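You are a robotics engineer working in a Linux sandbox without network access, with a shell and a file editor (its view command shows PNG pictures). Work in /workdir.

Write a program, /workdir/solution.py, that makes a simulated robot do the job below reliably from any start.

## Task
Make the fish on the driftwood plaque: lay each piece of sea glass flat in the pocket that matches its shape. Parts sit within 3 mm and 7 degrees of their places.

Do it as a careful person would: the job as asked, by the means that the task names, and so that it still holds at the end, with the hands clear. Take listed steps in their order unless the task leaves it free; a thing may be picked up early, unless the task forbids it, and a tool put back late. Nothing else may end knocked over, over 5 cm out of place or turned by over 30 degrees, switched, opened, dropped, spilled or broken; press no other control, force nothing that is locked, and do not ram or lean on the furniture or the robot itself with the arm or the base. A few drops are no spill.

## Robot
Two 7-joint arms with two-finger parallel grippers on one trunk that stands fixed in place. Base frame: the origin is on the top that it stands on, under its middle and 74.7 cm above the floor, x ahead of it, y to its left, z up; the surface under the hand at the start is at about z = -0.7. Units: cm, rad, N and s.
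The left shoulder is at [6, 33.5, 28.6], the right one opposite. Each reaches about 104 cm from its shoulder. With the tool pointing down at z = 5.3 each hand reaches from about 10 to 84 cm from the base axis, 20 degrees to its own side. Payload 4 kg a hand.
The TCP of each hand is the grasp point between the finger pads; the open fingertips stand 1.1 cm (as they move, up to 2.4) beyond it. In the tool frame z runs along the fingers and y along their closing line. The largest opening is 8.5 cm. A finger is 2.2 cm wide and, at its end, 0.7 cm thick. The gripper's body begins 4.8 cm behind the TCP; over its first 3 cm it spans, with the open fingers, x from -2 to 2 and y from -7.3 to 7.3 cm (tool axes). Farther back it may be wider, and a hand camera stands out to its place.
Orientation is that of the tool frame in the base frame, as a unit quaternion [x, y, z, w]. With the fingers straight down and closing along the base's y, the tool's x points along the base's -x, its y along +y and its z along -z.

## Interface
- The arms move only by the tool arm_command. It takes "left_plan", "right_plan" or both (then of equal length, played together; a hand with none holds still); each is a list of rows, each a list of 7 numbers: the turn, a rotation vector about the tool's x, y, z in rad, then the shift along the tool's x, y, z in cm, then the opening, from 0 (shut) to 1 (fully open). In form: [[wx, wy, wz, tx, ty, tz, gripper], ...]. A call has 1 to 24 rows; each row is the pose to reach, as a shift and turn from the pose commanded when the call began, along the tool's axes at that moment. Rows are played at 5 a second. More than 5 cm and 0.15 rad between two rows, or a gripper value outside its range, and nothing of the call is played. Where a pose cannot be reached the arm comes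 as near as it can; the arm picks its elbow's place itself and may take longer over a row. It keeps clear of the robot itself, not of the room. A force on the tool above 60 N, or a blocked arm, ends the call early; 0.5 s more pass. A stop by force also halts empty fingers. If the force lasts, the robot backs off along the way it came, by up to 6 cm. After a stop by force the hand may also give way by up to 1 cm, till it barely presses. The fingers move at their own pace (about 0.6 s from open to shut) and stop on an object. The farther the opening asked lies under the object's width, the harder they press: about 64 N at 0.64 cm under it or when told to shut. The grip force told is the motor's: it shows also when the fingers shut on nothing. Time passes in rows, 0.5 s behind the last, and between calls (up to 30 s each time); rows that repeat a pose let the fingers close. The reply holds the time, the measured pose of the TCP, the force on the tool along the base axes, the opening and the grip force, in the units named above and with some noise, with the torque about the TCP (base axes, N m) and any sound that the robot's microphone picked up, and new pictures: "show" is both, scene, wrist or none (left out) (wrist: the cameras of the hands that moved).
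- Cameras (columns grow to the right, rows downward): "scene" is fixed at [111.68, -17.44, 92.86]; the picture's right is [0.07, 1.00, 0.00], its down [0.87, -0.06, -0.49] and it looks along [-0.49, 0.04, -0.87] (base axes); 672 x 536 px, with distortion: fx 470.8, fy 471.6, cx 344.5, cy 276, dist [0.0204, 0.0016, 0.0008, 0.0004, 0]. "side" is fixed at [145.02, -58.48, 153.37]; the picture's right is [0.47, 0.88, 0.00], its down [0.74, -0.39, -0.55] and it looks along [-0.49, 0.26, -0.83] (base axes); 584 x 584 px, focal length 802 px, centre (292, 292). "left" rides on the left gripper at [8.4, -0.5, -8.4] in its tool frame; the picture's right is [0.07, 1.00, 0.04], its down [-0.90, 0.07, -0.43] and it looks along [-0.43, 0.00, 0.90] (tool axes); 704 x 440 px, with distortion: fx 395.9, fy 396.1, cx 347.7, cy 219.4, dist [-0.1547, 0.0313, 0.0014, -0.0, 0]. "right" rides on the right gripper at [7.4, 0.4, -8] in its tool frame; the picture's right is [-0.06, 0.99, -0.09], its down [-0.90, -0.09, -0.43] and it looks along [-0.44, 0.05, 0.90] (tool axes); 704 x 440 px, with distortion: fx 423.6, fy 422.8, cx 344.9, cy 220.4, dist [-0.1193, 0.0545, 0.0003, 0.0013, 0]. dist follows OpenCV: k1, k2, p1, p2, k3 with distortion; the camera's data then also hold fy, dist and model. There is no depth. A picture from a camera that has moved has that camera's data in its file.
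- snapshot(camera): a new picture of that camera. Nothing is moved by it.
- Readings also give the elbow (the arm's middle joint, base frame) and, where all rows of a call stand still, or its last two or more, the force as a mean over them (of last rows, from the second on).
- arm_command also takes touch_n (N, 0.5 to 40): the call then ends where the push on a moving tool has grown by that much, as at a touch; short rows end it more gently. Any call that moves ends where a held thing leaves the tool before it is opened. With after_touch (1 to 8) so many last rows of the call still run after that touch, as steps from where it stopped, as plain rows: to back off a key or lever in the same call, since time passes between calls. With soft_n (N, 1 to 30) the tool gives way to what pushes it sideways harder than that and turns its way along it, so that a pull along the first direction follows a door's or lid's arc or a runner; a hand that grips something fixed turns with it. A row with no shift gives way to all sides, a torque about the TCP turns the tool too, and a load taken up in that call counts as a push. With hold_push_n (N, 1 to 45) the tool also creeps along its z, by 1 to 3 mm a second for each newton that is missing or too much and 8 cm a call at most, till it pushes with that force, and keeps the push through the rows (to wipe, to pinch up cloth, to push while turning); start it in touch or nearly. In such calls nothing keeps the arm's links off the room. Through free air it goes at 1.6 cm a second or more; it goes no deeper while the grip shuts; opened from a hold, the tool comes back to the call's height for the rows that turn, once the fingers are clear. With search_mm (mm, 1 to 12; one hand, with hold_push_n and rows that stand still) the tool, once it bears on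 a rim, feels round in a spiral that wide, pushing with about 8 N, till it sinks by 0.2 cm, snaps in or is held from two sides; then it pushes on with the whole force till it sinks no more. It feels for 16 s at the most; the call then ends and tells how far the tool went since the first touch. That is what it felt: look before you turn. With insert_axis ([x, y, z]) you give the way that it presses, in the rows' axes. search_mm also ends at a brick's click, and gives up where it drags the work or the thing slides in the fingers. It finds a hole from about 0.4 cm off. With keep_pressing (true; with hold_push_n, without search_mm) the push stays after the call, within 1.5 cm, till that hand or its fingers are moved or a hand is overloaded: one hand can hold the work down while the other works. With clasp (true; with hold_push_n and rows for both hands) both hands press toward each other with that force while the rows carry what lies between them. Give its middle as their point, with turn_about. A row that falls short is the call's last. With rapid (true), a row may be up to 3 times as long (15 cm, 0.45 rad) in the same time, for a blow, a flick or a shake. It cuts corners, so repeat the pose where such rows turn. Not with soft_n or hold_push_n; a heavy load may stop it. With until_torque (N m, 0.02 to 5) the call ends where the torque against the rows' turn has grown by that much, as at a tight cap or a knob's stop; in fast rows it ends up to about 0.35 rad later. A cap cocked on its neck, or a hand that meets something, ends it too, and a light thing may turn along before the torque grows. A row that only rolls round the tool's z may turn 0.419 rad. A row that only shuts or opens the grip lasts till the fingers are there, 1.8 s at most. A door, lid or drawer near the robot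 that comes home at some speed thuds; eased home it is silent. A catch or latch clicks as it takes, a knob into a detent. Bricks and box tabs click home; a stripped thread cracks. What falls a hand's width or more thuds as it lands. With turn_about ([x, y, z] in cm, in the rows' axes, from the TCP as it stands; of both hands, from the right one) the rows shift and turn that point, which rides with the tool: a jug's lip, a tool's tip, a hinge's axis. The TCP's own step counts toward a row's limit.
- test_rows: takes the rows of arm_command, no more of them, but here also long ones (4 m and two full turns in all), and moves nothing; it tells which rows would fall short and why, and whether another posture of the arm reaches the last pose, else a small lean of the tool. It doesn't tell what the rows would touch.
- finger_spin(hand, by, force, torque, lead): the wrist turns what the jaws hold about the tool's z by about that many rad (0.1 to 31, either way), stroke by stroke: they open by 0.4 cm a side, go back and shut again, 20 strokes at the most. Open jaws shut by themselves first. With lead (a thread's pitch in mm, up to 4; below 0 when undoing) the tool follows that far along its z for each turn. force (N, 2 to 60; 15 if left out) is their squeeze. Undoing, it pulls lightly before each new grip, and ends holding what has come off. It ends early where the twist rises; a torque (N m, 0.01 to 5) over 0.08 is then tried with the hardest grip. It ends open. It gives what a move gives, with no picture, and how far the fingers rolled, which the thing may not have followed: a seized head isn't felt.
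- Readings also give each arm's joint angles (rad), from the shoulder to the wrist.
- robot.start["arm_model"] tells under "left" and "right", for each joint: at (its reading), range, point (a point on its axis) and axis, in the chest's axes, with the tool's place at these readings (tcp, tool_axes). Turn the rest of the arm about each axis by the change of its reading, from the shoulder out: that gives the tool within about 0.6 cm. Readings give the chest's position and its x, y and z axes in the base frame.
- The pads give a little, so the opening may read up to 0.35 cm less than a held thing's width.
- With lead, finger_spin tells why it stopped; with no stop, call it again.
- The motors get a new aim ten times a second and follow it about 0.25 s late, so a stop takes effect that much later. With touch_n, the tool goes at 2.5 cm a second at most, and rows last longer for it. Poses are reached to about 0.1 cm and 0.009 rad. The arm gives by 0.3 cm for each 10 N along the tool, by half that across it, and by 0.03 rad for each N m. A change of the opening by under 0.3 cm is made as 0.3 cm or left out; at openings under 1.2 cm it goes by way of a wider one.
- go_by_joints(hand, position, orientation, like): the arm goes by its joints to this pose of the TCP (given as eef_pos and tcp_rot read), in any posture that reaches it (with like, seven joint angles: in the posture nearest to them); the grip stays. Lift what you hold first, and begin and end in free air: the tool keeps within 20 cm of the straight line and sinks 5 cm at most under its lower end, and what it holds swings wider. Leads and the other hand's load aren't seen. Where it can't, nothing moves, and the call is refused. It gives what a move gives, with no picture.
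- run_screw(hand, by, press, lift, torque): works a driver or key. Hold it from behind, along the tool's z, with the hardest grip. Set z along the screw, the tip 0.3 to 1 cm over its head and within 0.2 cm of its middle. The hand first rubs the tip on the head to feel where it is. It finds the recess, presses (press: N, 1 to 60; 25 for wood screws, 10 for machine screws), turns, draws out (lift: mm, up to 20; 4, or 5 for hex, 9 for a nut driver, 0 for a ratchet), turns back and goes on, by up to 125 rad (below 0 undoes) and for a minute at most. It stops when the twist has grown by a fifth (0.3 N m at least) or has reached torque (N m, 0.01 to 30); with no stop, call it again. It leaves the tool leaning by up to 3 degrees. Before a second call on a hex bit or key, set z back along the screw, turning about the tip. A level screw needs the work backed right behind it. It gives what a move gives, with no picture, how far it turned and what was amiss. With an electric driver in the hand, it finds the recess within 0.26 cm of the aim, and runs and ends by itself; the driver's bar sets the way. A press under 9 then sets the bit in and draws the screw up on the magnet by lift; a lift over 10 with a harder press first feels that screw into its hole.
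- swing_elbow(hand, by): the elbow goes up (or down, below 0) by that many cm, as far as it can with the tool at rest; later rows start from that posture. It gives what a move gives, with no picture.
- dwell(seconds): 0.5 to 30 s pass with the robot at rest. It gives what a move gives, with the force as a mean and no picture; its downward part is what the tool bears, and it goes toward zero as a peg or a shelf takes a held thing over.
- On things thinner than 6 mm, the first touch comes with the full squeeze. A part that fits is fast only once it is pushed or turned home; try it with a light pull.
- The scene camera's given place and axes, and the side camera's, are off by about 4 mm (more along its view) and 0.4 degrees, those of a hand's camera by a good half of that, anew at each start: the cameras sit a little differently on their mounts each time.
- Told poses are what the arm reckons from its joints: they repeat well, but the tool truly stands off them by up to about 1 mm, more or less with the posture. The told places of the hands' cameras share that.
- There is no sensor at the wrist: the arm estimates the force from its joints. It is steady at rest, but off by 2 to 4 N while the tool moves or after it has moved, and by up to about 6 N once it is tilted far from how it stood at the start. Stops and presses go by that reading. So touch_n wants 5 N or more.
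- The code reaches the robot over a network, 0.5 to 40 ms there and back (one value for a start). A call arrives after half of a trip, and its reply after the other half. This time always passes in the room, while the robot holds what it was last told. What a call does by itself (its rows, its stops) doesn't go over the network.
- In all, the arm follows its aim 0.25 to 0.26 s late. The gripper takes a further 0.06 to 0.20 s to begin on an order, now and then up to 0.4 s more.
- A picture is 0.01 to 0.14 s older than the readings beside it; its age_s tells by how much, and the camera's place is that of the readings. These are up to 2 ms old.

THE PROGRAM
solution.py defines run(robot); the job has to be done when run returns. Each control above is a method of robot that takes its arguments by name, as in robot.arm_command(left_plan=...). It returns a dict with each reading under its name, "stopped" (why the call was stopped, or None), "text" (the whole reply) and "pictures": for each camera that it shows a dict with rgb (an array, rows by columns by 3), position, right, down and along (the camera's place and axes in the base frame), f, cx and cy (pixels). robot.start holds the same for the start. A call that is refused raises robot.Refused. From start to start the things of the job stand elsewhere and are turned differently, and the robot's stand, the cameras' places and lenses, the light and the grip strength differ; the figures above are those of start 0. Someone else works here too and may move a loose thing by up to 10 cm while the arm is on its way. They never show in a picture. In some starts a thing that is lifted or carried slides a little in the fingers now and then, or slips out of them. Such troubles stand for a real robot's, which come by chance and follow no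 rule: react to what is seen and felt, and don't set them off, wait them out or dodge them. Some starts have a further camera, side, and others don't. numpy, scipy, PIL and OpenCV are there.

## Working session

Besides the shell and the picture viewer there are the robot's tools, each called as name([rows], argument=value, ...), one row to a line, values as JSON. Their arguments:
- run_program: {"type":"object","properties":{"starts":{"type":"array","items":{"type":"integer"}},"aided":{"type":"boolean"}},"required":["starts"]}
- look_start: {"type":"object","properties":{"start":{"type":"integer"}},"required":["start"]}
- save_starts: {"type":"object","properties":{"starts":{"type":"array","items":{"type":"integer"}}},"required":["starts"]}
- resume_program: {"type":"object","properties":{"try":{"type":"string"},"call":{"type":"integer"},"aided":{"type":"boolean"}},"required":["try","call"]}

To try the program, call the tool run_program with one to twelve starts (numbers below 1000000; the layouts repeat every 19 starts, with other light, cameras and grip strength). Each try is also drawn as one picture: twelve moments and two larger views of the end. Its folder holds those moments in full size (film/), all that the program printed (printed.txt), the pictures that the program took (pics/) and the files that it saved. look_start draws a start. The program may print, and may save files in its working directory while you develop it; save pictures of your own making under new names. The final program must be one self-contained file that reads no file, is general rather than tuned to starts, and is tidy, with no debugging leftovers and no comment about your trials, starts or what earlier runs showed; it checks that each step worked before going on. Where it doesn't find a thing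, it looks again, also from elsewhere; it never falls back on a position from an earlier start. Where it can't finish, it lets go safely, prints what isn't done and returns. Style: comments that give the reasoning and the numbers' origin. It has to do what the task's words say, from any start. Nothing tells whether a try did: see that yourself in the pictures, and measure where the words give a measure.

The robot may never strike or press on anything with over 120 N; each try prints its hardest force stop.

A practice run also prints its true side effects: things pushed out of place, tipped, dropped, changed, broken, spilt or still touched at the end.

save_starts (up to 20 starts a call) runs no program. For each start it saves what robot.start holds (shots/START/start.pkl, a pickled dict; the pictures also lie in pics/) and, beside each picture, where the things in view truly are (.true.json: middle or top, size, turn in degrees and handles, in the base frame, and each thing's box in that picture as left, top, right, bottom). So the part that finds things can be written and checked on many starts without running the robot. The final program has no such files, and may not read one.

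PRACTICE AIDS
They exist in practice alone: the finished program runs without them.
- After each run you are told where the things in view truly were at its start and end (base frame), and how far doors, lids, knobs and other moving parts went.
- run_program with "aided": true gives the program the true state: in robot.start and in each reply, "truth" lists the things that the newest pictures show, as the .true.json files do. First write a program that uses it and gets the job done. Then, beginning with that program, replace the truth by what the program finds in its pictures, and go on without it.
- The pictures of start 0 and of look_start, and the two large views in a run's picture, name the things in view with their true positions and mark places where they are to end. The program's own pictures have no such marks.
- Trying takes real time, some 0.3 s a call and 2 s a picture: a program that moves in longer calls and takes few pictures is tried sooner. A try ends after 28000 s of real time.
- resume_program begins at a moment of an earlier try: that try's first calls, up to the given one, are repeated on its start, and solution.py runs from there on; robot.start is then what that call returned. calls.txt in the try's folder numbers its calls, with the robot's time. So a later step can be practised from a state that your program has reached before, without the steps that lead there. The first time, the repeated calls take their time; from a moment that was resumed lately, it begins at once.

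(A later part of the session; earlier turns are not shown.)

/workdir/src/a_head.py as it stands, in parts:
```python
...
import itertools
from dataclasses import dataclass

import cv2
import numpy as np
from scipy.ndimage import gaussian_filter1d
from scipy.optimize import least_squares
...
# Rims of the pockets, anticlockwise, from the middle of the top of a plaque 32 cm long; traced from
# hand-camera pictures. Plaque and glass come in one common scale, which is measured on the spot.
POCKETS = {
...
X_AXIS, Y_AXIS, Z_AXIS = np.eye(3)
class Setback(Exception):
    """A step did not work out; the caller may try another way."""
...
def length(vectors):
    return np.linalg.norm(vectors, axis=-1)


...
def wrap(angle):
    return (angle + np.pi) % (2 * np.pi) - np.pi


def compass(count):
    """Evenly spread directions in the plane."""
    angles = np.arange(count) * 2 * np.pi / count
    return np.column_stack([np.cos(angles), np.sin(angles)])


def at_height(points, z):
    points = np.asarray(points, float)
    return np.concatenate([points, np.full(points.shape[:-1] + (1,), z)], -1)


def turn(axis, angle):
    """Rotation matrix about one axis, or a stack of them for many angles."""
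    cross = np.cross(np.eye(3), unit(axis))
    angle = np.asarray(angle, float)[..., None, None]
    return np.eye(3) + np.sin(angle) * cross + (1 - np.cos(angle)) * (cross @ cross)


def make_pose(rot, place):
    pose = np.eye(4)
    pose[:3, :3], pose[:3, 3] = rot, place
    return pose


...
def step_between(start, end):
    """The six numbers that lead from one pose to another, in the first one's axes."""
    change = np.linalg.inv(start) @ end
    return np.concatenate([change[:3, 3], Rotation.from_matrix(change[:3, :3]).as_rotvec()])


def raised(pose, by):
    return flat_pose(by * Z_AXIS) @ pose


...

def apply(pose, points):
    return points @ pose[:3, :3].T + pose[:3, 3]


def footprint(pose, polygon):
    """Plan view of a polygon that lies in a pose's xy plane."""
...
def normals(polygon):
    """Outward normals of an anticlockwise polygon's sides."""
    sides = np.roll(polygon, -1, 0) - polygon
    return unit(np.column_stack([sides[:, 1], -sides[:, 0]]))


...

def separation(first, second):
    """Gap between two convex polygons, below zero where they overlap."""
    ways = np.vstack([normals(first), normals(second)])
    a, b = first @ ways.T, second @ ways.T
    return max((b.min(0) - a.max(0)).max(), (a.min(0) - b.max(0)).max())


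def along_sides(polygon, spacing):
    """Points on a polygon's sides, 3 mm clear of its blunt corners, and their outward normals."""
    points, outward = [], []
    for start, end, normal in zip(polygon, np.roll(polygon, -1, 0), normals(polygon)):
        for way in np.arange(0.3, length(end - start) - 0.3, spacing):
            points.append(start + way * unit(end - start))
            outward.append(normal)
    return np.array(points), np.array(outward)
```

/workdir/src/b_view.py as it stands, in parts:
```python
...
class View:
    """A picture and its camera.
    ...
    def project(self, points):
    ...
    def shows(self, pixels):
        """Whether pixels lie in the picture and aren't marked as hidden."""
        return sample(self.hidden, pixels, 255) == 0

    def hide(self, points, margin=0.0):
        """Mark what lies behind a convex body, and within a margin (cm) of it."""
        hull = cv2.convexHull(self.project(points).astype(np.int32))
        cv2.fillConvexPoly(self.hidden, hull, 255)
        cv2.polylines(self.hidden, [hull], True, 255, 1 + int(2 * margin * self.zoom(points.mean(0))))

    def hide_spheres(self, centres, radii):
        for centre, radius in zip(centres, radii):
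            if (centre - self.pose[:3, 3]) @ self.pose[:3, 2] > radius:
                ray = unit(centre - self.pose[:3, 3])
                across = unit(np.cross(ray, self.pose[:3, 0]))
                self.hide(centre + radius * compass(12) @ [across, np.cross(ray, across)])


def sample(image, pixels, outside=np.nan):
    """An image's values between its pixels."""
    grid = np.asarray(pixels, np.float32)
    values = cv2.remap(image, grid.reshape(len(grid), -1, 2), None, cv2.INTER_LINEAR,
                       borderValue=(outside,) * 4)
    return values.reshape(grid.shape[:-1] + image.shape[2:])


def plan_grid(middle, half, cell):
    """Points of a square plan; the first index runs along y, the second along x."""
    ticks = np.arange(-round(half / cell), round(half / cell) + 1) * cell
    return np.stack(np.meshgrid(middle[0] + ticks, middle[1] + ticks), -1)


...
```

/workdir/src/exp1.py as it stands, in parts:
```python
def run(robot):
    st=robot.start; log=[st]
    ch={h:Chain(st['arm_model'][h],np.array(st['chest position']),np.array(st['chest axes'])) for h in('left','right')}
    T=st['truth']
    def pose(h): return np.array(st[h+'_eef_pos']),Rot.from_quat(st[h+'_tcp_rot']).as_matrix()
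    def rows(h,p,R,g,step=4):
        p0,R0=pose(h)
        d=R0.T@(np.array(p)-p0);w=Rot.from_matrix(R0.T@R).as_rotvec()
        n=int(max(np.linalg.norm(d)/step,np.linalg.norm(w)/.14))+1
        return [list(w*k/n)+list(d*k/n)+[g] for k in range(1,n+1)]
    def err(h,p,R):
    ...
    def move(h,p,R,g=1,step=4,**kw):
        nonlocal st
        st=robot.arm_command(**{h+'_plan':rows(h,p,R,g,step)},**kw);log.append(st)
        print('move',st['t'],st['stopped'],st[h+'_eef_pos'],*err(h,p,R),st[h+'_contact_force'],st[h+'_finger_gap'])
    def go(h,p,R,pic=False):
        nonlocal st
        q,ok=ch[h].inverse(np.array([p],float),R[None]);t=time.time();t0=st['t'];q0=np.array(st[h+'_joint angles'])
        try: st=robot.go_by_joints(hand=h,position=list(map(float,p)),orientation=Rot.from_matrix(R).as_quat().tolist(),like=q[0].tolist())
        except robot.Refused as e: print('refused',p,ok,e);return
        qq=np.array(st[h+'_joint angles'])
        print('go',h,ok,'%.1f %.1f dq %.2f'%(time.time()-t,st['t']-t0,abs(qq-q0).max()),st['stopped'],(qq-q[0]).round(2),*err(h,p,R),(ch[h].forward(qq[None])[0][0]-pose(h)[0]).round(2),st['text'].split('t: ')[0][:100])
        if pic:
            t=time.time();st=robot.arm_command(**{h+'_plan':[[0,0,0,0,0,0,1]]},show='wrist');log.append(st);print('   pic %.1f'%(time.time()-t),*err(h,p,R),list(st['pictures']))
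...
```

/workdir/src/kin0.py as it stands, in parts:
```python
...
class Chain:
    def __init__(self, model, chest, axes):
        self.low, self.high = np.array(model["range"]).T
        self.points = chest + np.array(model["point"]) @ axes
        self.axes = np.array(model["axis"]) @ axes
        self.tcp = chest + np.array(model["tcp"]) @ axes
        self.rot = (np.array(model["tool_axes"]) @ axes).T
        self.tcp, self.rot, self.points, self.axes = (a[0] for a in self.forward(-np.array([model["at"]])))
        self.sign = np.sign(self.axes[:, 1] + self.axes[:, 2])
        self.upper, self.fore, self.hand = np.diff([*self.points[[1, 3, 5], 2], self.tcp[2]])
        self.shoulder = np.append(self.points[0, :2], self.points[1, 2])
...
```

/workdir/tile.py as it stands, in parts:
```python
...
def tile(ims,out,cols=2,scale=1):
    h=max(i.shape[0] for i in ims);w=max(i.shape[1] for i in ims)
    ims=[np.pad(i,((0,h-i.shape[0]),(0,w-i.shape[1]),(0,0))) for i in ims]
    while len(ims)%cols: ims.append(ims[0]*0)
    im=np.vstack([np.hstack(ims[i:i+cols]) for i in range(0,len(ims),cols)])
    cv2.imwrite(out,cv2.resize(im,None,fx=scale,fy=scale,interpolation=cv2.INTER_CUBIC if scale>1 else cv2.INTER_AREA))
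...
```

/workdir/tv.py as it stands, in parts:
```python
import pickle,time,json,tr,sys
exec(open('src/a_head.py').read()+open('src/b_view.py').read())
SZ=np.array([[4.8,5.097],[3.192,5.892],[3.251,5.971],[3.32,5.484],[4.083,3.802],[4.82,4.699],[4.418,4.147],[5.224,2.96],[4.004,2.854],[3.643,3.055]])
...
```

View /workdir/v/a.png

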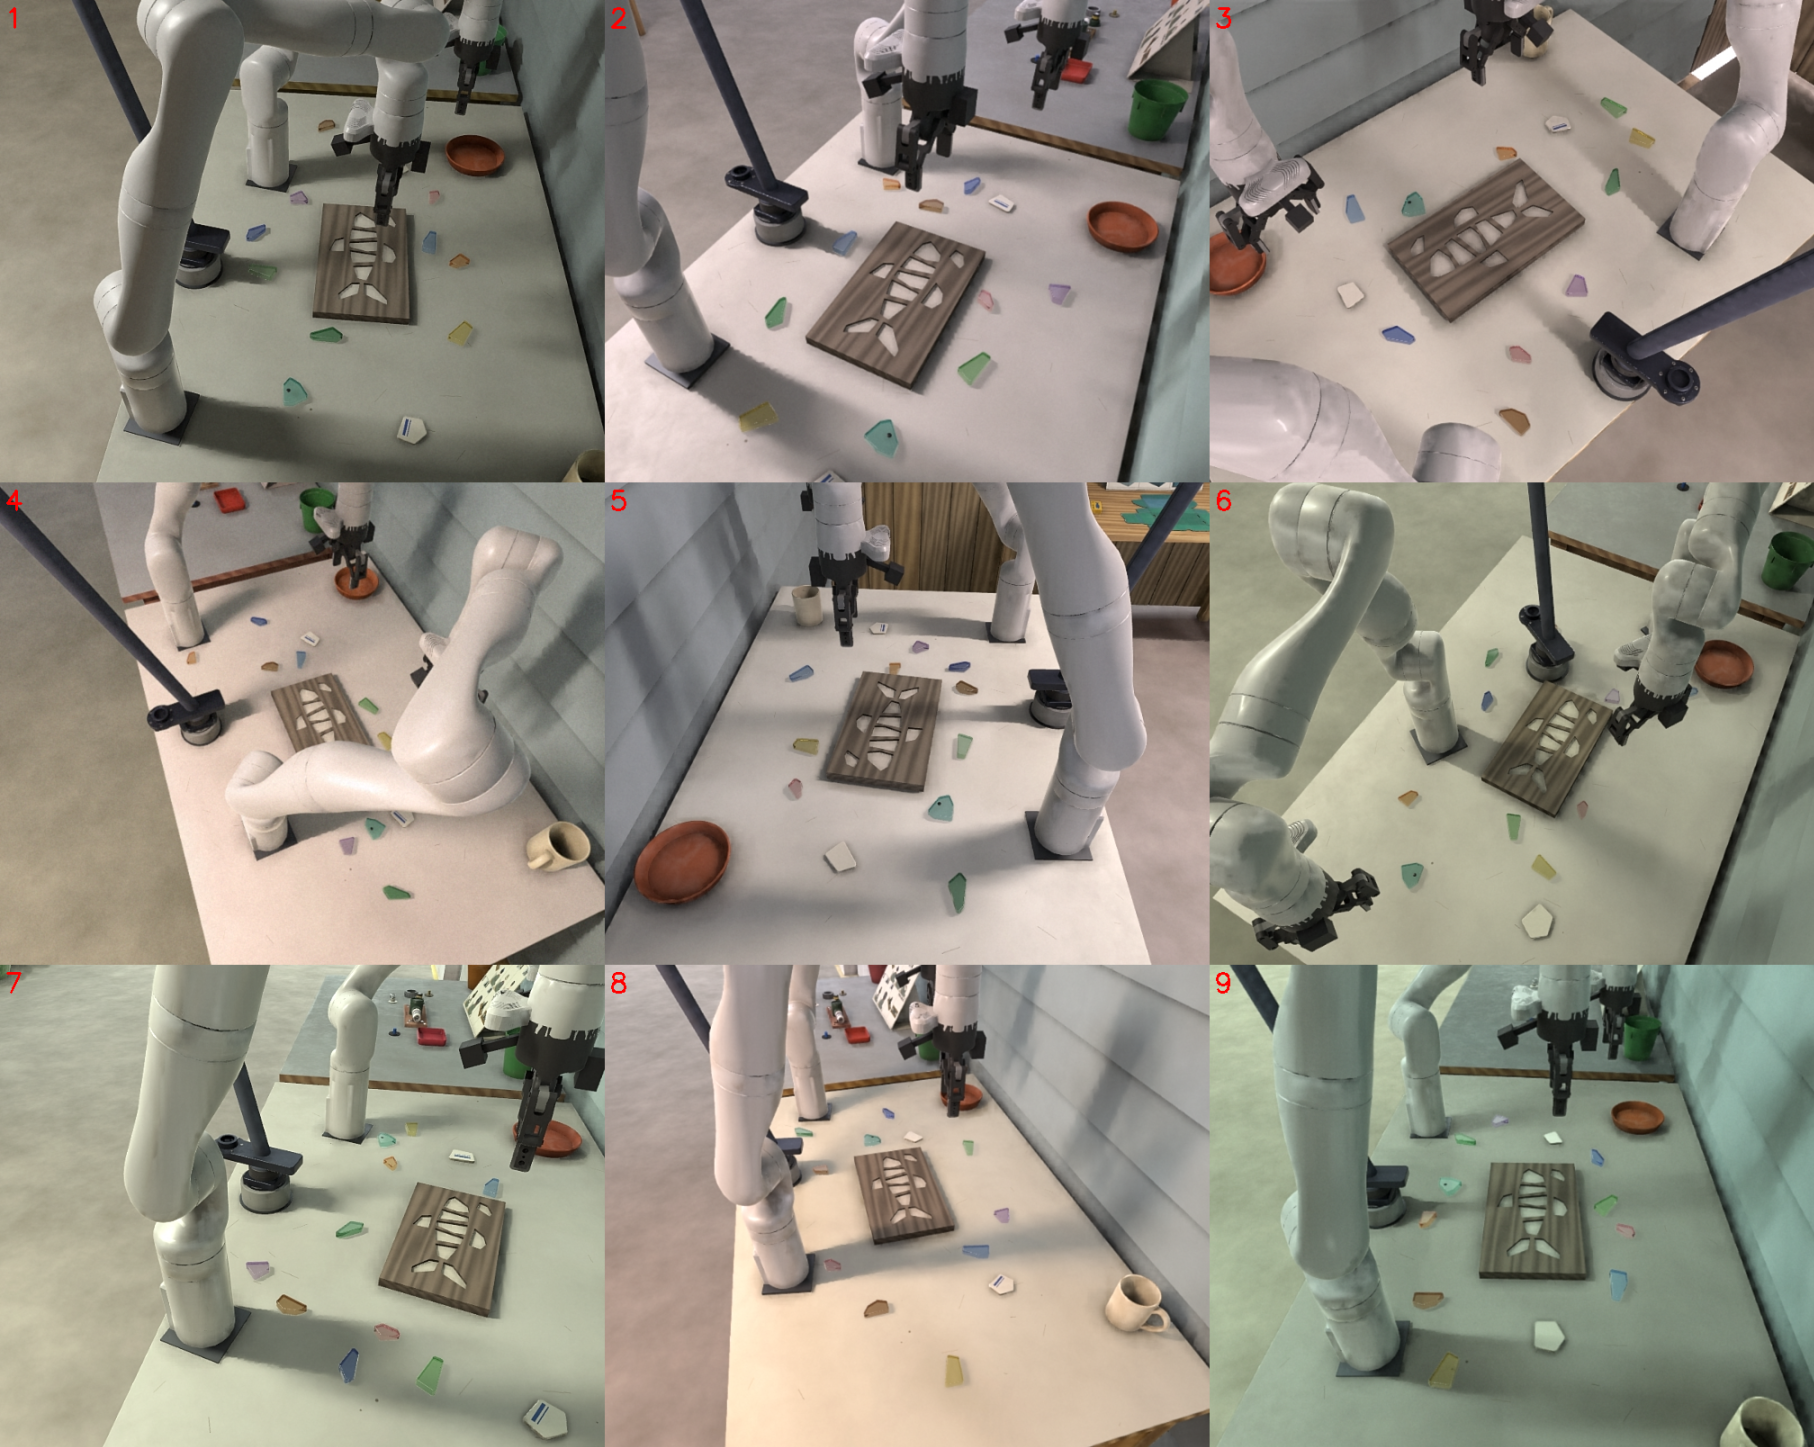

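View /workdir/v/b.png

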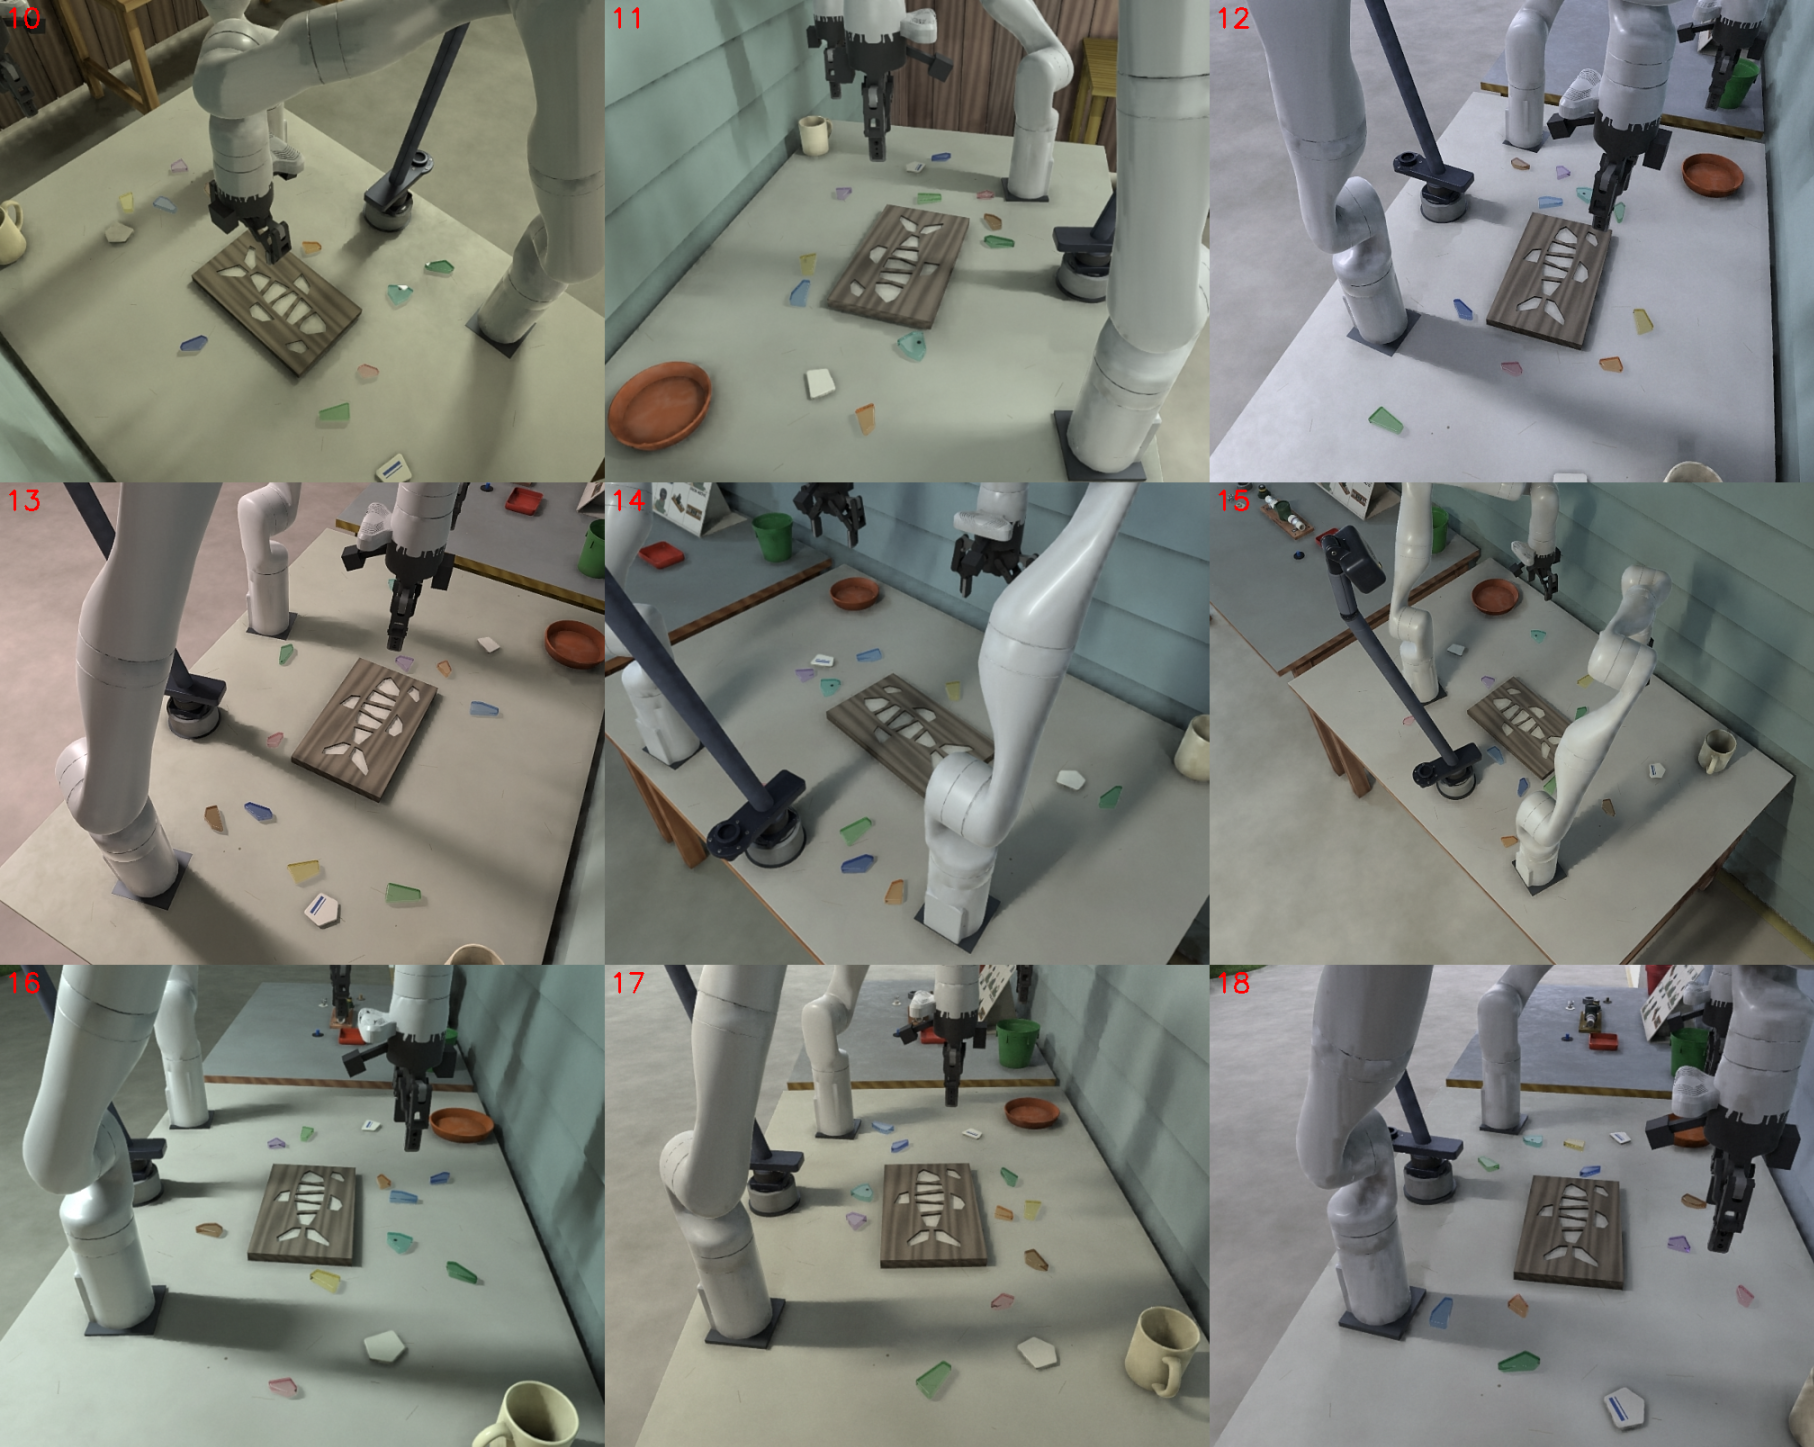

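```bash
cd /workdir && python3 - <<'E'
s=open('src/a_head.py').read()
a=s.index('def separation(');b=s.index('def along_sides(')
s=s[:a]+'''def outside(polygon, points):
    """How far points lie outside a convex polygon in plan; below zero inside it."""
    ways = normals(polygon)
    return (points[..., :2] @ ways.T - (polygon * ways).sum(1)).max(-1)


'''+s[b:]
s=s.replace('''def apply(pose, points):
    return points @ pose[:3, :3].T + pose[:3, 3]
''','''def apply(pose, points):
    """Points as placed by a pose, or by each of a stack of poses."""
    shift = pose[:3, 3] if pose.ndim == 2 else pose[..., None, :3, 3]
    return points @ np.swapaxes(pose[..., :3, :3], -1, -2) + shift
''')
s=s.replace('from dataclasses import dataclass\n','from dataclasses import dataclass\nfrom functools import cached_property\n')
s=s.replace('import gaussian_filter1d','import gaussian_filter1d, maximum_filter1d')
open('src/a_head.py','w').write(s)
E
cat > src/c_arm.py <<'E'
# ---------------------------------------------------------------------------------------------
# The arms
# ---------------------------------------------------------------------------------------------

FULL_GAP = 8.52       # what the fingers' gap reads at the opening 1
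PAD = 1.1             # half a finger's width
JOINT_SPEED = 0.33    # rad/s of the fastest joint in go_by_joints, timed
TOUCH = 6.0           # the force reading strays by up to 4 N while the tool moves
CARRY = 4.3           # over the table: clears the finished fish (3.2 cm), yet a slip is a short fall

# The robot as balls (x, y, z, radius), sized from pictures of it. The hand's are in tool axes:
# wrist and body, camera and bracket, the housings on both sides, knuckles, fingers.
HAND_BALLS = np.array([(0, 0, -25, 5), (0, 0, -20, 4.3), (0, 0, -15, 4.3), (0, 0, -10, 4.3),
                       (8.5, 0, -9.5, 3.2), (5.3, 2.5, -14.5, 3), (5.3, -2.5, -14.5, 3), (-4, 0, -9.8, 3.2),
                       (0, 4.8, -5, 2.8), (0, -4.8, -5, 2.8), (0, 4, -1.5, 1.6), (0, -4, -1.5, 1.6)])
# The mast's foot, cross plate, leaning pole and head, and the two arms' columns.
STAND_BALLS = np.array([(0, 0, 2, 6), (0, 0, 6, 5), (-12, 0, 82, 10)]
                       + [(x, 0, 10, 3.8) for x in (-9.5, -5.5, -1.5, 2.5, 5.5)]
                       + [(-15.5 * share, 0, 9 + 63 * share, 3) for share in np.linspace(0, 1, 18)]
                       + [(6, y, z, 5.2) for y in (-33, 33) for z in (2, 6, 10, 14, 18, 22)])
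UPPER_ARM_RADII = [7, 6.5, 5.5, 5, 5.5, 6.5, 7]
FOREARM_RADII = [6.5, 5.5, 4.5, 5, 5.5]


def down(yaw, pitch=0.0, roll=0.0):
    """The tool's axes with the fingers down. A pitch above zero lifts the camera's side."""
    return turn(Z_AXIS, yaw) @ np.diag([-1.0, 1, -1]) @ turn(Y_AXIS, pitch) @ turn(X_AXIS, roll)


def fingertip(gap):
    """How far the fingertips stand beyond the TCP. They swing on an arc, measured by touching a table."""
    return 2.45 - 0.0265 * (gap - 1.45) ** 2


def finger_points(gap, up_to):
    """Points on the edges of each finger's last `up_to` cm, in tool axes. It thickens 0.8 cm from its end."""
    finger = np.array([(x, gap / 2 + y, fingertip(gap) - up) for x in np.linspace(-PAD, PAD, 5)
                       for up in (0, up_to) for y in (0, np.interp(up, [0.8, 1.5, 7], [0.8, 1.4, 3.5]))])
    return np.array([finger, finger * [1, -1, 1]])


class Chain:
    """Kinematics of one arm, from the model that the robot tells. All methods take stacks."""

    def __init__(self, model, chest, chest_axes):
        self.low, self.high = np.array(model["range"]).T
        self.points = chest + np.array(model["point"]) @ chest_axes
        self.axes = np.array(model["axis"]) @ chest_axes
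        self.tool = make_pose((np.array(model["tool_axes"]) @ chest_axes).T, chest + model["tcp"] @ chest_axes)
        # Restate the model for all joints at zero. The arm then points straight up, its axes along z and y.
        self.tool, self.points, self.axes = (part[0] for part in self.forward(-np.array([model["at"]])))
        self.sign = np.sign(self.axes[:, 1] + self.axes[:, 2])
        self.upper, self.fore, self.hand = np.diff([*self.points[[1, 3, 5], 2], self.tool[2, 3]])
        self.shoulder = at_height(self.points[0, :2], self.points[1, 2])

    def forward(self, joints):
        """The tool's pose, and a point and the direction of each joint's axis."""
        motion = np.tile(np.eye(4), (len(joints), 1, 1))
        points, axes = [], []
        for point, axis, angles in zip(self.points, self.axes, joints.T):
            points.append(motion[:, :3, :3] @ point + motion[:, :3, 3])
            axes.append(motion[:, :3, :3] @ axis)
            motion[:, :3, :3] = motion[:, :3, :3] @ turn(axis, angles)
            motion[:, :3, 3] = points[-1] - motion[:, :3, :3] @ point
        return motion @ self.tool, np.stack(points, 1), np.stack(axes, 1)

    def inverse(self, poses, swivel):
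        """Elbow-up joint angles with the third joint at `swivel`, and whether they reach the poses.

        The closed form ignores the links' small sideways offsets; aiming off by the miss removes them.
        """
        aim = poses[:, :3, 3] - self.hand * poses[:, :3, 2] - self.shoulder
        third = np.broadcast_to(swivel * self.sign[2], len(poses))
        for _ in range(4):
            cosine = (length(aim) ** 2 - self.upper ** 2 - self.fore ** 2) / (2 * self.upper * self.fore)
            elbow = np.arccos(np.clip(cosine, -1, 1))
            ahead, aside = self.fore * np.sin(elbow) * [np.cos(third), np.sin(third)]
            out = np.sqrt(np.maximum(length(aim[:, :2]) ** 2 - aside ** 2, 0))
            lean = np.arctan2(out, aim[:, 2]) - np.arctan2(ahead, self.upper + self.fore * np.cos(elbow))
            heading = np.arctan2(aim[:, 1], aim[:, 0]) - np.arctan2(aside, out)
            arm = turn(Z_AXIS, heading) @ turn(Y_AXIS, lean) @ turn(Z_AXIS, third) @ turn(Y_AXIS, elbow)
            wrist = arm.transpose(0, 2, 1) @ poses[:, :3, :3] @ self.tool[:3, :3].T
            twist, roll = np.arctan2(wrist[:, 1, 2], wrist[:, 0, 2]), np.arctan2(wrist[:, 2, 1], -wrist[:, 2, 0])
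            bend = np.arccos(np.clip(wrist[:, 2, 2], -1, 1))
            flip = np.abs(twist) > np.pi / 2
            joints = self.sign * wrap(np.column_stack([heading, lean, third, elbow, twist + np.pi * flip,
                                                       np.where(flip, -bend, bend), roll + np.pi * flip]))
            miss = poses[:, :3, 3] - self.forward(joints)[0][:, :3, 3]
            aim = aim + miss
        spare = np.array([0.15, 0.05, 0.05, 0.04, 0.15, 0.05, 0.15])       # left for later corrections
        within = (joints > self.low + spare) & (joints < self.high - spare)
        return joints, (length(miss) < 0.1) & within.all(1) & (elbow > 0.3)

    def balls(self, joints):
        """Centres and radii of the balls that hold the arm, the hand's last."""
        tool, points, _ = self.forward(joints)
        upper = np.linspace(points[:, 1], points[:, 3], len(UPPER_ARM_RADII), axis=1)
        fore = np.linspace(points[:, 3], points[:, 5], len(FOREARM_RADII) + 1, axis=1)[:, 1:]
        return (np.concatenate([upper, fore, apply(tool, HAND_BALLS[:, :3])], 1),
                np.concatenate([UPPER_ARM_RADII, FOREARM_RADII, HAND_BALLS[:, 3]]))


class Hand:
    """One arm with its gripper and camera: moves that are checked, and planned clear of the room."""

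    def __init__(self, name, robot, readings, room):
        self.name, self.robot, self.readings, self.room = name, robot, readings, room
        self.chain = Chain(readings["arm_model"][name], np.array(readings["chest position"]),
                           np.array(readings["chest axes"]))
        self.camera = np.linalg.inv(self.pose) @ View(readings["pictures"][name]).told
        self.mount = np.eye(4)          # the camera's true pose in its told one
        self.gap = FULL_GAP             # as asked
        self.load = None                # the held piece, with its pose in tool axes
        self.other = None
        self.parked = False

    def read(self, what):
        return np.array(self.readings[f"{self.name}_{what}"], float)

    @property
    def pose(self):
        return make_pose(Rotation.from_quat(self.read("tcp_rot")).as_matrix(), self.read("eef_pos"))

    @property
    def joints(self):
        return self.read("joint angles")

    @property
    def squeezes(self):
        """Anything rigid between the fingers is pressed with some 20 N or more."""
        return self.read("grip_force") > 6

    def body(self, joints=None):
        centres, radii = self.chain.balls((self.joints if joints is None else joints)[None])
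        return np.column_stack([centres[0], radii])

    def call(self, control, **arguments):
        try:
            reply = control(**arguments)
        except self.robot.Refused as refusal:
            raise Setback(f"the {self.name} arm refused: {refusal}") from refusal
        self.readings.update(reply)
        if self.load and not self.squeezes:
            raise Setback(f"the {self.load.shape.name} slipped out of the fingers")
        return reply

    # Short, straight moves

    def play(self, steps, **options):
        rows = [[*map(float, step[3:]), *map(float, step[:3]), float(self.gap / FULL_GAP)] for step in steps]
        return self.call(self.robot.arm_command, **{f"{self.name}_plan": rows}, **options)

    def steps_to(self, goals, pace):
        """Rows through some poses. They are reckoned from the measured pose, so a repeated move corrects itself."""
        steps = [np.zeros(6)]
        for goal in goals:
            step = step_between(self.pose, goal)
            change = step - steps[-1]
            count = min(int(max(length(change[:3]) / pace, length(change[3:]) / 0.1)) + 1, 24 // len(goals))
            steps += list(np.linspace(steps[-1], step, count + 1)[1:])
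        return steps[1:]

    def move(self, *goals):
        stopped = self.play(self.steps_to(goals, 1.2))["stopped"]
        if stopped or length(self.pose[:3, 3] - goals[-1][:3, 3]) > 1.0:
            raise Setback(f"the {self.name} hand fell short: {stopped}")

    def settle(self, goal):
        """Correct the pose till it reads true to 0.2 mm, also 3 cm from the tool's axis."""
        for _ in range(3):
            miss = step_between(self.pose, goal)
            if length(miss[:2]) < 0.02 and length(miss[3:]) < 0.006:
                break
            self.move(goal)

    def feel_to(self, goal, pace=0.2):
        """Go till something is touched. A stop lags by 0.25 s, which at 0.2 cm a row adds about 8 N."""
        return bool(self.play(self.steps_to([goal], pace), touch_n=TOUCH)["stopped"])

    def set_gap(self, gap):
        self.gap = min(gap, FULL_GAP)
        self.play(np.zeros((3, 6)))

    def look(self):
        """A picture at rest, with the robot's own parts marked as hidden."""
        view = View(self.play(np.zeros((2, 6)), show="wrist")["pictures"][self.name], self.mount)
        view.hide_balls(np.vstack([STAND_BALLS, self.other.body(), self.body()[:len(UPPER_ARM_RADII)]]))
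        for finger in finger_points(self.read("finger_gap"), 7.0):
            view.hide(apply(self.pose, finger), 0.1)
        return view

    # Long moves

    def risk(self, joints, other_joints):
        """What postures cost, in seconds worth spending to avoid them; infinite where they collide."""
        centres, radii = self.chain.balls(joints)
        fixed = np.vstack([STAND_BALLS, self.other.body(other_joints), [*self.chain.shoulder, UPPER_ARM_RADII[0]]])
        moving, sizes = centres[:, 3:], radii[3:]       # the first three never leave the shoulder
        gaps = (cdist(moving.reshape(-1, 3), fixed[:, :3]) - fixed[:, 3]).min(1).reshape(moving.shape[:2]) - sizes
        gap = gaps.min(1)
        clear = (gap > 0.5) & ((moving[..., 2] - sizes).min(1) > self.room.ground)
        return np.where(clear, 3 * np.maximum(3 - gap, 0) + self.room.risk(centres, radii), np.inf)

    def postures(self, chains):
        """For chains of nearby tool poses: the best posture at each chain's first pose, and its cost."""
        shape = chains.shape[:2]
        best, least = np.zeros((shape[0], 7)), np.full(shape[0], np.inf)
        other_joints = self.other.rest()
        for swivel in (0, 0.4, -0.4, 0.8, -0.8):
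            joints, reached = self.chain.inverse(chains.reshape(-1, 4, 4), swivel)
            cost = np.full(len(joints), np.inf)
            if reached.any():
                cost[reached] = self.risk(joints[reached], other_joints) + 8 * abs(swivel)
            joints, cost = joints.reshape(*shape, 7), cost.reshape(shape).max(1)
            better = (cost < least) & (np.ptp(joints, axis=1).max(1) < 0.6)
            best[better], least[better] = joints[better, 0], cost[better]
        return best, least

    def rest(self, roll=None):
        """A posture out of the other arm's way: upper arm upright, the hand 55 cm up, facing ahead if there is room."""
        if self.parked and roll is None:
            return self.joints
        headings = np.linspace(-1.2, 1.2, 25)
        joints = self.chain.sign * [(heading, 0, 0, 1.05, 0, 1.9, 0) for heading in headings]
        joints[:, 6] = self.joints[6] if roll is None else roll
        return joints[np.argmin(self.room.risk(*self.chain.balls(joints)) + 4 * np.abs(headings))]

    def park(self, roll=None):
        self.travel(self.rest(roll))
        self.parked = True

    def reach(self, chains):
        """Go to the first pose of the cheapest chain, with the other arm out of the way."""
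        joints, cost = self.postures(chains)
        if not np.isfinite(cost.min()):
            raise Setback(f"the {self.name} hand can't get there")
        self.other.park()
        self.travel(joints[np.argmin(cost + travel_time(self.joints, joints))])

    def travel(self, goal):
        if travel_time(self.joints, goal) < 0.02:
            return
        self.parked = False
        for stop in self.route(goal):
            # go_by_joints refuses wide arcs; 1.1 rad of the long links bulges by under 20 cm.
            legs = int(np.abs(stop - self.joints)[:6].max() / 1.1) + 1
            for joints in np.linspace(self.joints, stop, legs + 1)[1:]:
                pose = self.chain.forward(joints[None])[0][0]
                stopped = self.call(self.robot.go_by_joints, hand=self.name, position=pose[:3, 3].tolist(),
                                    orientation=Rotation.from_matrix(pose[:3, :3]).as_quat().tolist(),
                                    like=joints.tolist())["stopped"]
                if stopped:
                    raise Setback(f"the {self.name} arm was stopped: {stopped}")

    def route(self, goal):
        """The cheapest postures to pass through. Legs are only checked once they lie on the best way so far."""
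        ends = np.array([self.joints, goal])
        low_points = apply(self.load.pose, self.load.shape.solid) if self.load else finger_points(self.gap, 0)

        def height(joints):
            return apply(self.chain.forward(joints)[0], low_points.reshape(-1, 3))[..., 2].min(1)

        def risk(joints):
            heights = height(joints)
            fall = 0.3 * np.maximum(heights - self.room.ground - CARRY, 0) * bool(self.load)
            return np.where(heights > floor, self.risk(joints, self.other.joints) + fall, np.inf)

        floor = min(*height(ends), self.room.ground + CARRY) - 0.5
        direct = np.linspace(*ends, 7)
        level = self.chain.forward(direct)[0]
        level[:, 2, 3] = np.linspace(*level[[0, -1], 2, 3], 7)
        lifts = [0, 1.5, 4, 9, 16, 25]
        stops, reached = self.chain.inverse(np.vstack([raised(level, by) for by in lifts]),
                                            np.tile(direct[:, 2], len(lifts)))
        chance = np.random.default_rng(0)
        for detours in (0, 40, 120):        # where no lift will do, try postures scattered about the direct way
            scattered = np.repeat(direct, detours, 0) + chance.normal(0, 0.35, (7 * detours, 7)) * [1, 1, 1, 1, 1, 1, 3]
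            nodes = np.vstack([stops[reached], np.clip(scattered, self.chain.low + 0.1, self.chain.high - 0.1), direct])
            nodes = np.vstack([ends, nodes[np.isfinite(risk(nodes))]])
            cost = travel_time(nodes[:, None], nodes) + 1.0       # each stop takes about a second
            checked = set()
            while len(checked) < 1500:
                total, before = dijkstra(np.where(np.isfinite(cost), cost, 0), indices=0, return_predecessors=True)
                if not np.isfinite(total[1]):
                    break
                way = [1]
                while way[0]:
                    way.insert(0, before[way[0]])
                legs = set(zip(way, way[1:])) - checked
                if not legs:
                    return nodes[way[1:]]
                for first, last in legs:
                    between = np.linspace(nodes[first], nodes[last], int(cost[first, last] * 8))[1:]
                    cost[first, last] *= 1 + risk(between).mean() / 2
                checked |= legs
        raise Setback(f"no clear way for the {self.name} arm")


def travel_time(start, end):
    return np.abs(end - start).max(-1) / JOINT_SPEED


# ---------------------------------------------------------------------------------------------
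# The room
# ---------------------------------------------------------------------------------------------

class Room:
    """What is known of the surroundings: where the table is bare, and where no wall can be."""

    CELL = 0.5
    TALL = 12.0         # anything unknown and wider than a piece may be as high as a mug

    def __init__(self):
        self.ground = -0.7          # as the robot's description gives it, till it has been measured
        self.grid = plan_grid([30, 0], 85, self.CELL)
        self.hull = np.zeros((0, 2))
        self.to_clutter = self.to_tall = np.full(self.grid.shape[:2], 99, np.float32)
        self.to_table = np.zeros(self.grid.shape[:2], np.float32)

    def include(self, centres, radii):
        """Note discs as free of walls. Walls are flat, so whatever lies between the discs is free too."""
        rims = np.reshape(centres, (-1, 1, 3))[..., :2] + np.reshape(radii, (-1, 1, 1)) * compass(8)
        hull = cv2.convexHull(np.float32(np.vstack([self.hull, *rims])))
        self.hull = cv2.approxPolyDP(hull, 0.5, True)[:, 0].astype(float)

    def cells(self, points):
        return (points[..., :2] - self.grid[0, 0]) / self.CELL

    def lookup(self, chart, points):
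        column, row = np.moveaxis(np.clip(np.rint(self.cells(points)), 0, len(chart) - 1).astype(int), -1, 0)
        return chart[row, column]

    def distance_to(self, mask):
        return np.minimum(cv2.distanceTransform(np.uint8(~mask), cv2.DIST_L2, 5), 200) * self.CELL

    def bare_cells(self, views):
        """Where most views show a wide stretch without sharp edges. Shadows are soft, things are not."""
        votes = np.zeros(self.grid.shape[:2])
        for view in views:
            image = cv2.GaussianBlur(np.dstack([view.light, view.tint]), (0, 0), 0.8)
            steepness = length(np.dstack(np.gradient(image, axis=(0, 1))))
            edges = cv2.dilate(np.uint8(steepness > max(0.018, 3.5 * np.median(steepness))) * 255, np.ones((3, 3)))
            pixels = view.project(at_height(self.grid, self.ground))
            shown = view.shows(pixels)
            smooth = cv2.morphologyEx(np.uint8(shown & (sample(edges, pixels, 255) == 0)), cv2.MORPH_OPEN, np.ones((3, 3)))
            _, labels, stats, _ = cv2.connectedComponentsWithStats(smooth, connectivity=4)
            wide = (stats[labels, cv2.CC_STAT_AREA] * self.CELL ** 2 > 250) & (smooth > 0)      # more than a saucer
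            votes += np.where(wide, 1.01, -1.0) * shown
        return votes > 0

    def chart(self, bare, plaque, known):
        """Chart the table around the plaque, and what stands on it besides the `known` polygons."""
        _, labels = cv2.connectedComponents(np.uint8(bare), connectivity=4)
        around = labels[bare & (outside(plaque, self.grid) < 8)]
        self.to_table = self.distance_to(np.isin(labels, around))
        clutter = ~bare
        for polygon in [plaque, *known]:
            clutter &= outside(polygon, self.grid) > 2       # parallax and shadow widen each thing
        self.to_clutter = self.distance_to(self.distance_to(~clutter) > 1.2) - 0.7
        for *centre, radius in STAND_BALLS[STAND_BALLS[:, 2] < 11]:
            clutter &= length(self.grid - centre[:2]) > radius + 5
        self.to_tall = self.distance_to(self.distance_to(~clutter) > 4) - 4

    def risk(self, centres, radii):
        """The cost of balls that stand out into the unknown, or come within 3 cm of a tall thing."""
        beyond = np.maximum(outside(self.hull, centres) + radii, 0).max(1)
        near = np.minimum(radii + 3 - self.lookup(self.to_tall, centres),
                          self.ground + self.TALL + radii - centres[..., 2])
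        return 0.3 * beyond + 0.1 * beyond ** 2 + 5 * np.maximum(near, 0).max(1)

E
python3 - <<'E'
s=open('/workdir/src/b_view.py').read()
s=s.replace('''    def hide_spheres(self, centres, radii):
        for centre, radius in zip(centres, radii):
''','''    def hide_balls(self, balls):
        for centre, radius in zip(balls[:, :3], balls[:, 3]):
''')
open('/workdir/src/b_view.py','w').write(s)
E
cat runs/004_start2/printed.txt | head -40; cat runs/003_start2/printed.txt | head -30 | cut -c1-250
```

```text
go left [False] 8.3 16.1 dq 5.35 None [ 0.2  -0.01  0.19  0.01  0.01 -0.   -0.01] [-0.05  0.    0.  ] [ 0.004 -0.004  0.   ] [ 0.01 -0.   -0.01] 
go right [ True] 1.2 1.6 dq 0.33 None [-0.   -0.   -0.01  0.    0.   -0.   -0.  ] [-0.05  0.01 -0.06] [-0.002  0.     0.   ] [-0.04  0.02  0.04] 
go right [ True] 1.2 2.2 dq 0.49 None [-0.01 -0.   -0.02  0.    0.01 -0.   -0.01] [-0.02  0.03 -0.05] [-0.002 -0.002 -0.002] [-0.01 -0.    0.04] 
   pic 0.9 [-0.04  0.03 -0.02] [-0.001 -0.002 -0.004] ['right']
go right [ True] 1.5 2.8 dq 0.71 None [ 0.02 -0.    0.02  0.   -0.02  0.    0.01] [ 0.   -0.   -0.01] [0. 0. 0.] [-0.05  0.01  0.06] 
   pic 1.2 [0.02 0.02 0.01] [0. 0. 0.] ['right']
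go right [ True] 1.1 2.0 dq 0.46 None [-0.05  0.   -0.08 -0.    0.05 -0.01 -0.05] [ 0.    0.02 -0.01] [ 0.001  0.001 -0.004] [-0.01  0.02  0.05] 
   pic 0.9 [ 0.    0.02 -0.02] [-0.001  0.001 -0.004] ['right']
go right [ True] 8.2 15.6 dq 5.14 None [ 0.03  0.    0.04 -0.   -0.02  0.    0.03] [ 0.04 -0.01 -0.04] [-0.001  0.004  0.004] [-0.07  0.03  0.04] 
   pic 1.2 [ 0.04 -0.02 -0.04] [-0.001  0.004  0.004] ['right']
go right [ True] 5.4 10.1 dq 3.25 None [-0.01 -0.   -0.02  0.    0.01 -0.   -0.01] [ 0.   -0.02 -0.06] [ 0.001  0.001 -0.001] [-0.04  0.02  0.06] 
   pic 1.1 [ 0.   -0.02 -0.06] [ 0.001  0.001 -0.001] ['right']
go right [ True] 2.8 5.6 dq 1.67 None [ 0.   -0.    0.    0.   -0.01 -0.    0.01] [ 0.01  0.01 -0.03] [ 0.004 -0.    -0.   ] [-0.03  0.02 -0.01] 
   pic 1.1 [ 0.01  0.   -0.03] [ 0.004 -0.    -0.   ] ['right']
go right [ True] 2.0 3.5 dq 0.97 None [ 0.02 -0.    0.02 -0.   -0.02 -0.01  0.02] [0.   0.05 0.02] [0.    0.001 0.001] [-0.06  0.01  0.06] 
   pic 1.0 [0.01 0.03 0.02] [0.    0.001 0.001] ['right']
go right [ True] 1.7 3.2 dq 0.86 None [ 0.02 -0.    0.03  0.   -0.02 -0.01  0.02] [-0.03  0.04 -0.01] [ 0.    -0.003  0.002] [-0.02  0.01  0.  ] 
   pic 1.4 [-0.04  0.03 -0.03] [ 0.002 -0.001  0.001] ['right']
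go right [ True] 7.2 14.3 dq 4.68 None [ 0.01 -0.    0.02 -0.   -0.    0.01 -0.  ] [-0.01 -0.02 -0.01] [-0.002  0.005 -0.003] [0.04 0.03 0.08] 
   pic 1.3 [-0.01 -0.02 -0.01] [-0.002  0.002 -0.004] ['right']
go right [False] 2.1 4.1 dq 1.15 None [-0.1   0.01 -0.14  0.    0.15  0.   -0.14] [0.   0.   0.03] [ 0.    -0.002  0.   ] [-0.13 -0.01 -0.01] 
   pic 0.9 [-0.02  0.    0.02] [ 0.    -0.004  0.   ] ['right']
go right [ True] 6.9 13.7 dq 4.50 None [ 0.02 -0.    0.04  0.   -0.03  0.    0.04] [ 0.01 -0.01 -0.01] [0.001 0.001 0.002] [ 0.03 -0.03  0.04] 
   pic 1.1 [ 0.01 -0.01 -0.02] [0.001 0.001 0.002] ['right']
go right [ True] 3.5 6.9 dq 2.14 None [-0.   -0.   -0.    0.    0.   -0.   -0.01] [-0.03 -0.03 -0.01] [ 0.     0.    -0.001] [-0.02 -0.03  0.  ] 
   pic 1.1 [-0.02 -0.03  0.  ] [ 0.     0.    -0.001] ['right']
go right [ True] 3.4 6.8 dq 2.11 None [-0.03  0.   -0.05 -0.    0.05  0.   -0.04] [-0.02 -0.01 -0.02] [-0.002  0.002 -0.004] [-0.07 -0.07 -0.03] 
   pic 1.0 [-0.01 -0.02  0.  ] [-0.002  0.002 -0.006] ['right']
go right [ True] 6.8 14.1 dq 4.61 None [ 0.03 -0.    0.04  0.01 -0.03 -0.01  0.03] [-0.03  0.04 -0.01] [ 0.    -0.003  0.002] [-0.04 -0.04 -0.05] 
   pic 1.1 [-0.02  0.03 -0.01] [ 0.    -0.003  0.002] ['right']
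go right [ True] 3.6 6.9 dq 2.14 None [-0.01  0.   -0.02 -0.    0.02  0.   -0.02] [0.04 0.   0.03] [-0.001  0.002 -0.001] [ 0.01 -0.05  0.02] 
   pic 1.1 [0.04 0.   0.03] [-0.001  0.002 -0.001] ['right']
go right [ True] 4.8 9.4 dq 3.02 None [ 0.03 -0.    0.04  0.   -0.02  0.    0.02] [ 0.01 -0.02  0.04] [ 0.    -0.003  0.002] [-0.01  0.04  0.05] 
   pic 1.0 [ 0.02 -0.03  0.02] [-0.003 -0.003  0.002] ['right']
go right [ True] 3.3 6.9 dq 2.13 None [-0.02  0.   -0.03 -0.    0.03  0.   -0.03] [ 0.    0.   -0.01] [-0.003  0.001 -0.001] [-0.03 -0.03  0.01] 
   pic 0.8 [-0.01  0.   -0.01] [-0.003  0.001 -0.001] ['right']
go right [ True] 4.7 9.7 dq 3.15 None [-0.01  0.   -0.02 -0.    0.01  0.   -0.01] [ 0.   -0.04 -0.03] [-0.002  0.002 -0.004] [ 0.02 -0.02  0.02] 
   pic 1.0 [ 0.   -0.02  0.  ] [-0.002  0.002 -0.004] ['right']
go right [ True] 6.8 14.2 dq 4.67 None [ 0.   -0.01  0.01  0.01 -0.01 -0.01  0.01] [ 0.02  0.   -0.03] [ 0.001 -0.004  0.005] [ 0.01 -0.08  0.03] 
   pic 1.1 [ 0.02  0.   -0.03] [ 0.001 -0.004  0.005] ['right']
/workdir/runs/003_start2 2 3.13.15 (main, Aug  5 2026, 12:25:43) [GCC 15.3.0] ['Refused', '__class__', '__copy__', '__deepcopy__', '__delattr__', '__dict__', '__dir__', '__doc__', '__eq__', '__firstlineno__', '__format__', '__ge__', '__getattr__', '_
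[{'name': 'sea glass piece', 'centre': [43.7, -29.6, 0.0], 'size': [5.0, 5.4, 1.5], 'yaw': -97.0, 'tilt': 0, 'foot_top_z': [-0.8, 0.7]}, {'name': 'sea glass piece', 'centre': [50.5, -11.8, 0.0], 'size': [3.4, 6.2, 1.5], 'yaw': -21.0, 'tilt': 0, 'foot
{'stopped': None, 'text': 'every row is in reach', 'every row is in reach': '', 'truth': [{'name': 'sea glass piece', 'centre': [43.7, -29.6, 0.0], 'size': [5.0, 5.4, 1.5], 'yaw': -97.0, 'tilt': 0, 'foot_top_z': [-0.8, 0.7]}, {'name': 'sea glass piec
t: 1.4
left_eef_pos: [42.28, 34.22, 26.15]
left_tcp_rot: [-0.001, 1.0, 0.0, 0.001]
left_contact_force: [0.1, -0.1, 0.1]
left_ft_torque: [0.02, 0.02, 0.0]
left_finger_gap: 8.52
left_grip_force: 0.0
left_joint angles: [2.096, -0.792, 1.388, 1.84, 0.778, 1.51, 2.297]
left_elbow: [21.7, 57.99, 58.6]
right_eef_pos: [36.2, -4.04, 19.95]
right_tcp_rot: [-0.002, 0.975, 0.0, -0.224]
right_contact_force: [-1.1, -0.3, 1.5]
right_ft_torque: [-0.01, -0.26, -0.19]
right_finger_gap: 8.52
right_grip_force: 0.0
right_joint angles: [0.438, 0.646, -0.248, 1.428, -0.126, 1.445, 2.522]
right_elbow: [29.11, -22.8, 62.31]
right joints allow a turn about the tool's z of: [6.283, -1.571]
chest position: [-0.02, 0.0, 28.6]
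chest axes: [[1.0, 0.0, 0.0], [0.0, 1.0, 0.0], [0.0, 0.0, 1.0]]
{'stopped': None, 'text': 'every row is in reach', 'every row is in reach': '', 'truth': [{'name': 'sea glass piece', 'centre': [43.7, -29.6, 0.0], 'size': [5.0, 5.4, 1.5], 'yaw': -97.0, 'tilt': 0, 'foot_top_z': [-0.8, 0.7]}, {'name': 'sea glass piec
t: 2.5
left_eef_pos: [42.28, 34.21, 26.14]
left_tcp_rot: [-0.001, 1.0, -0.001, 0.0]
left_contact_force: [0.1, -0.1, 0.0]
left_ft_torque: [0.02, 0.01, 0.0]
left_finger_gap: 8.52
```

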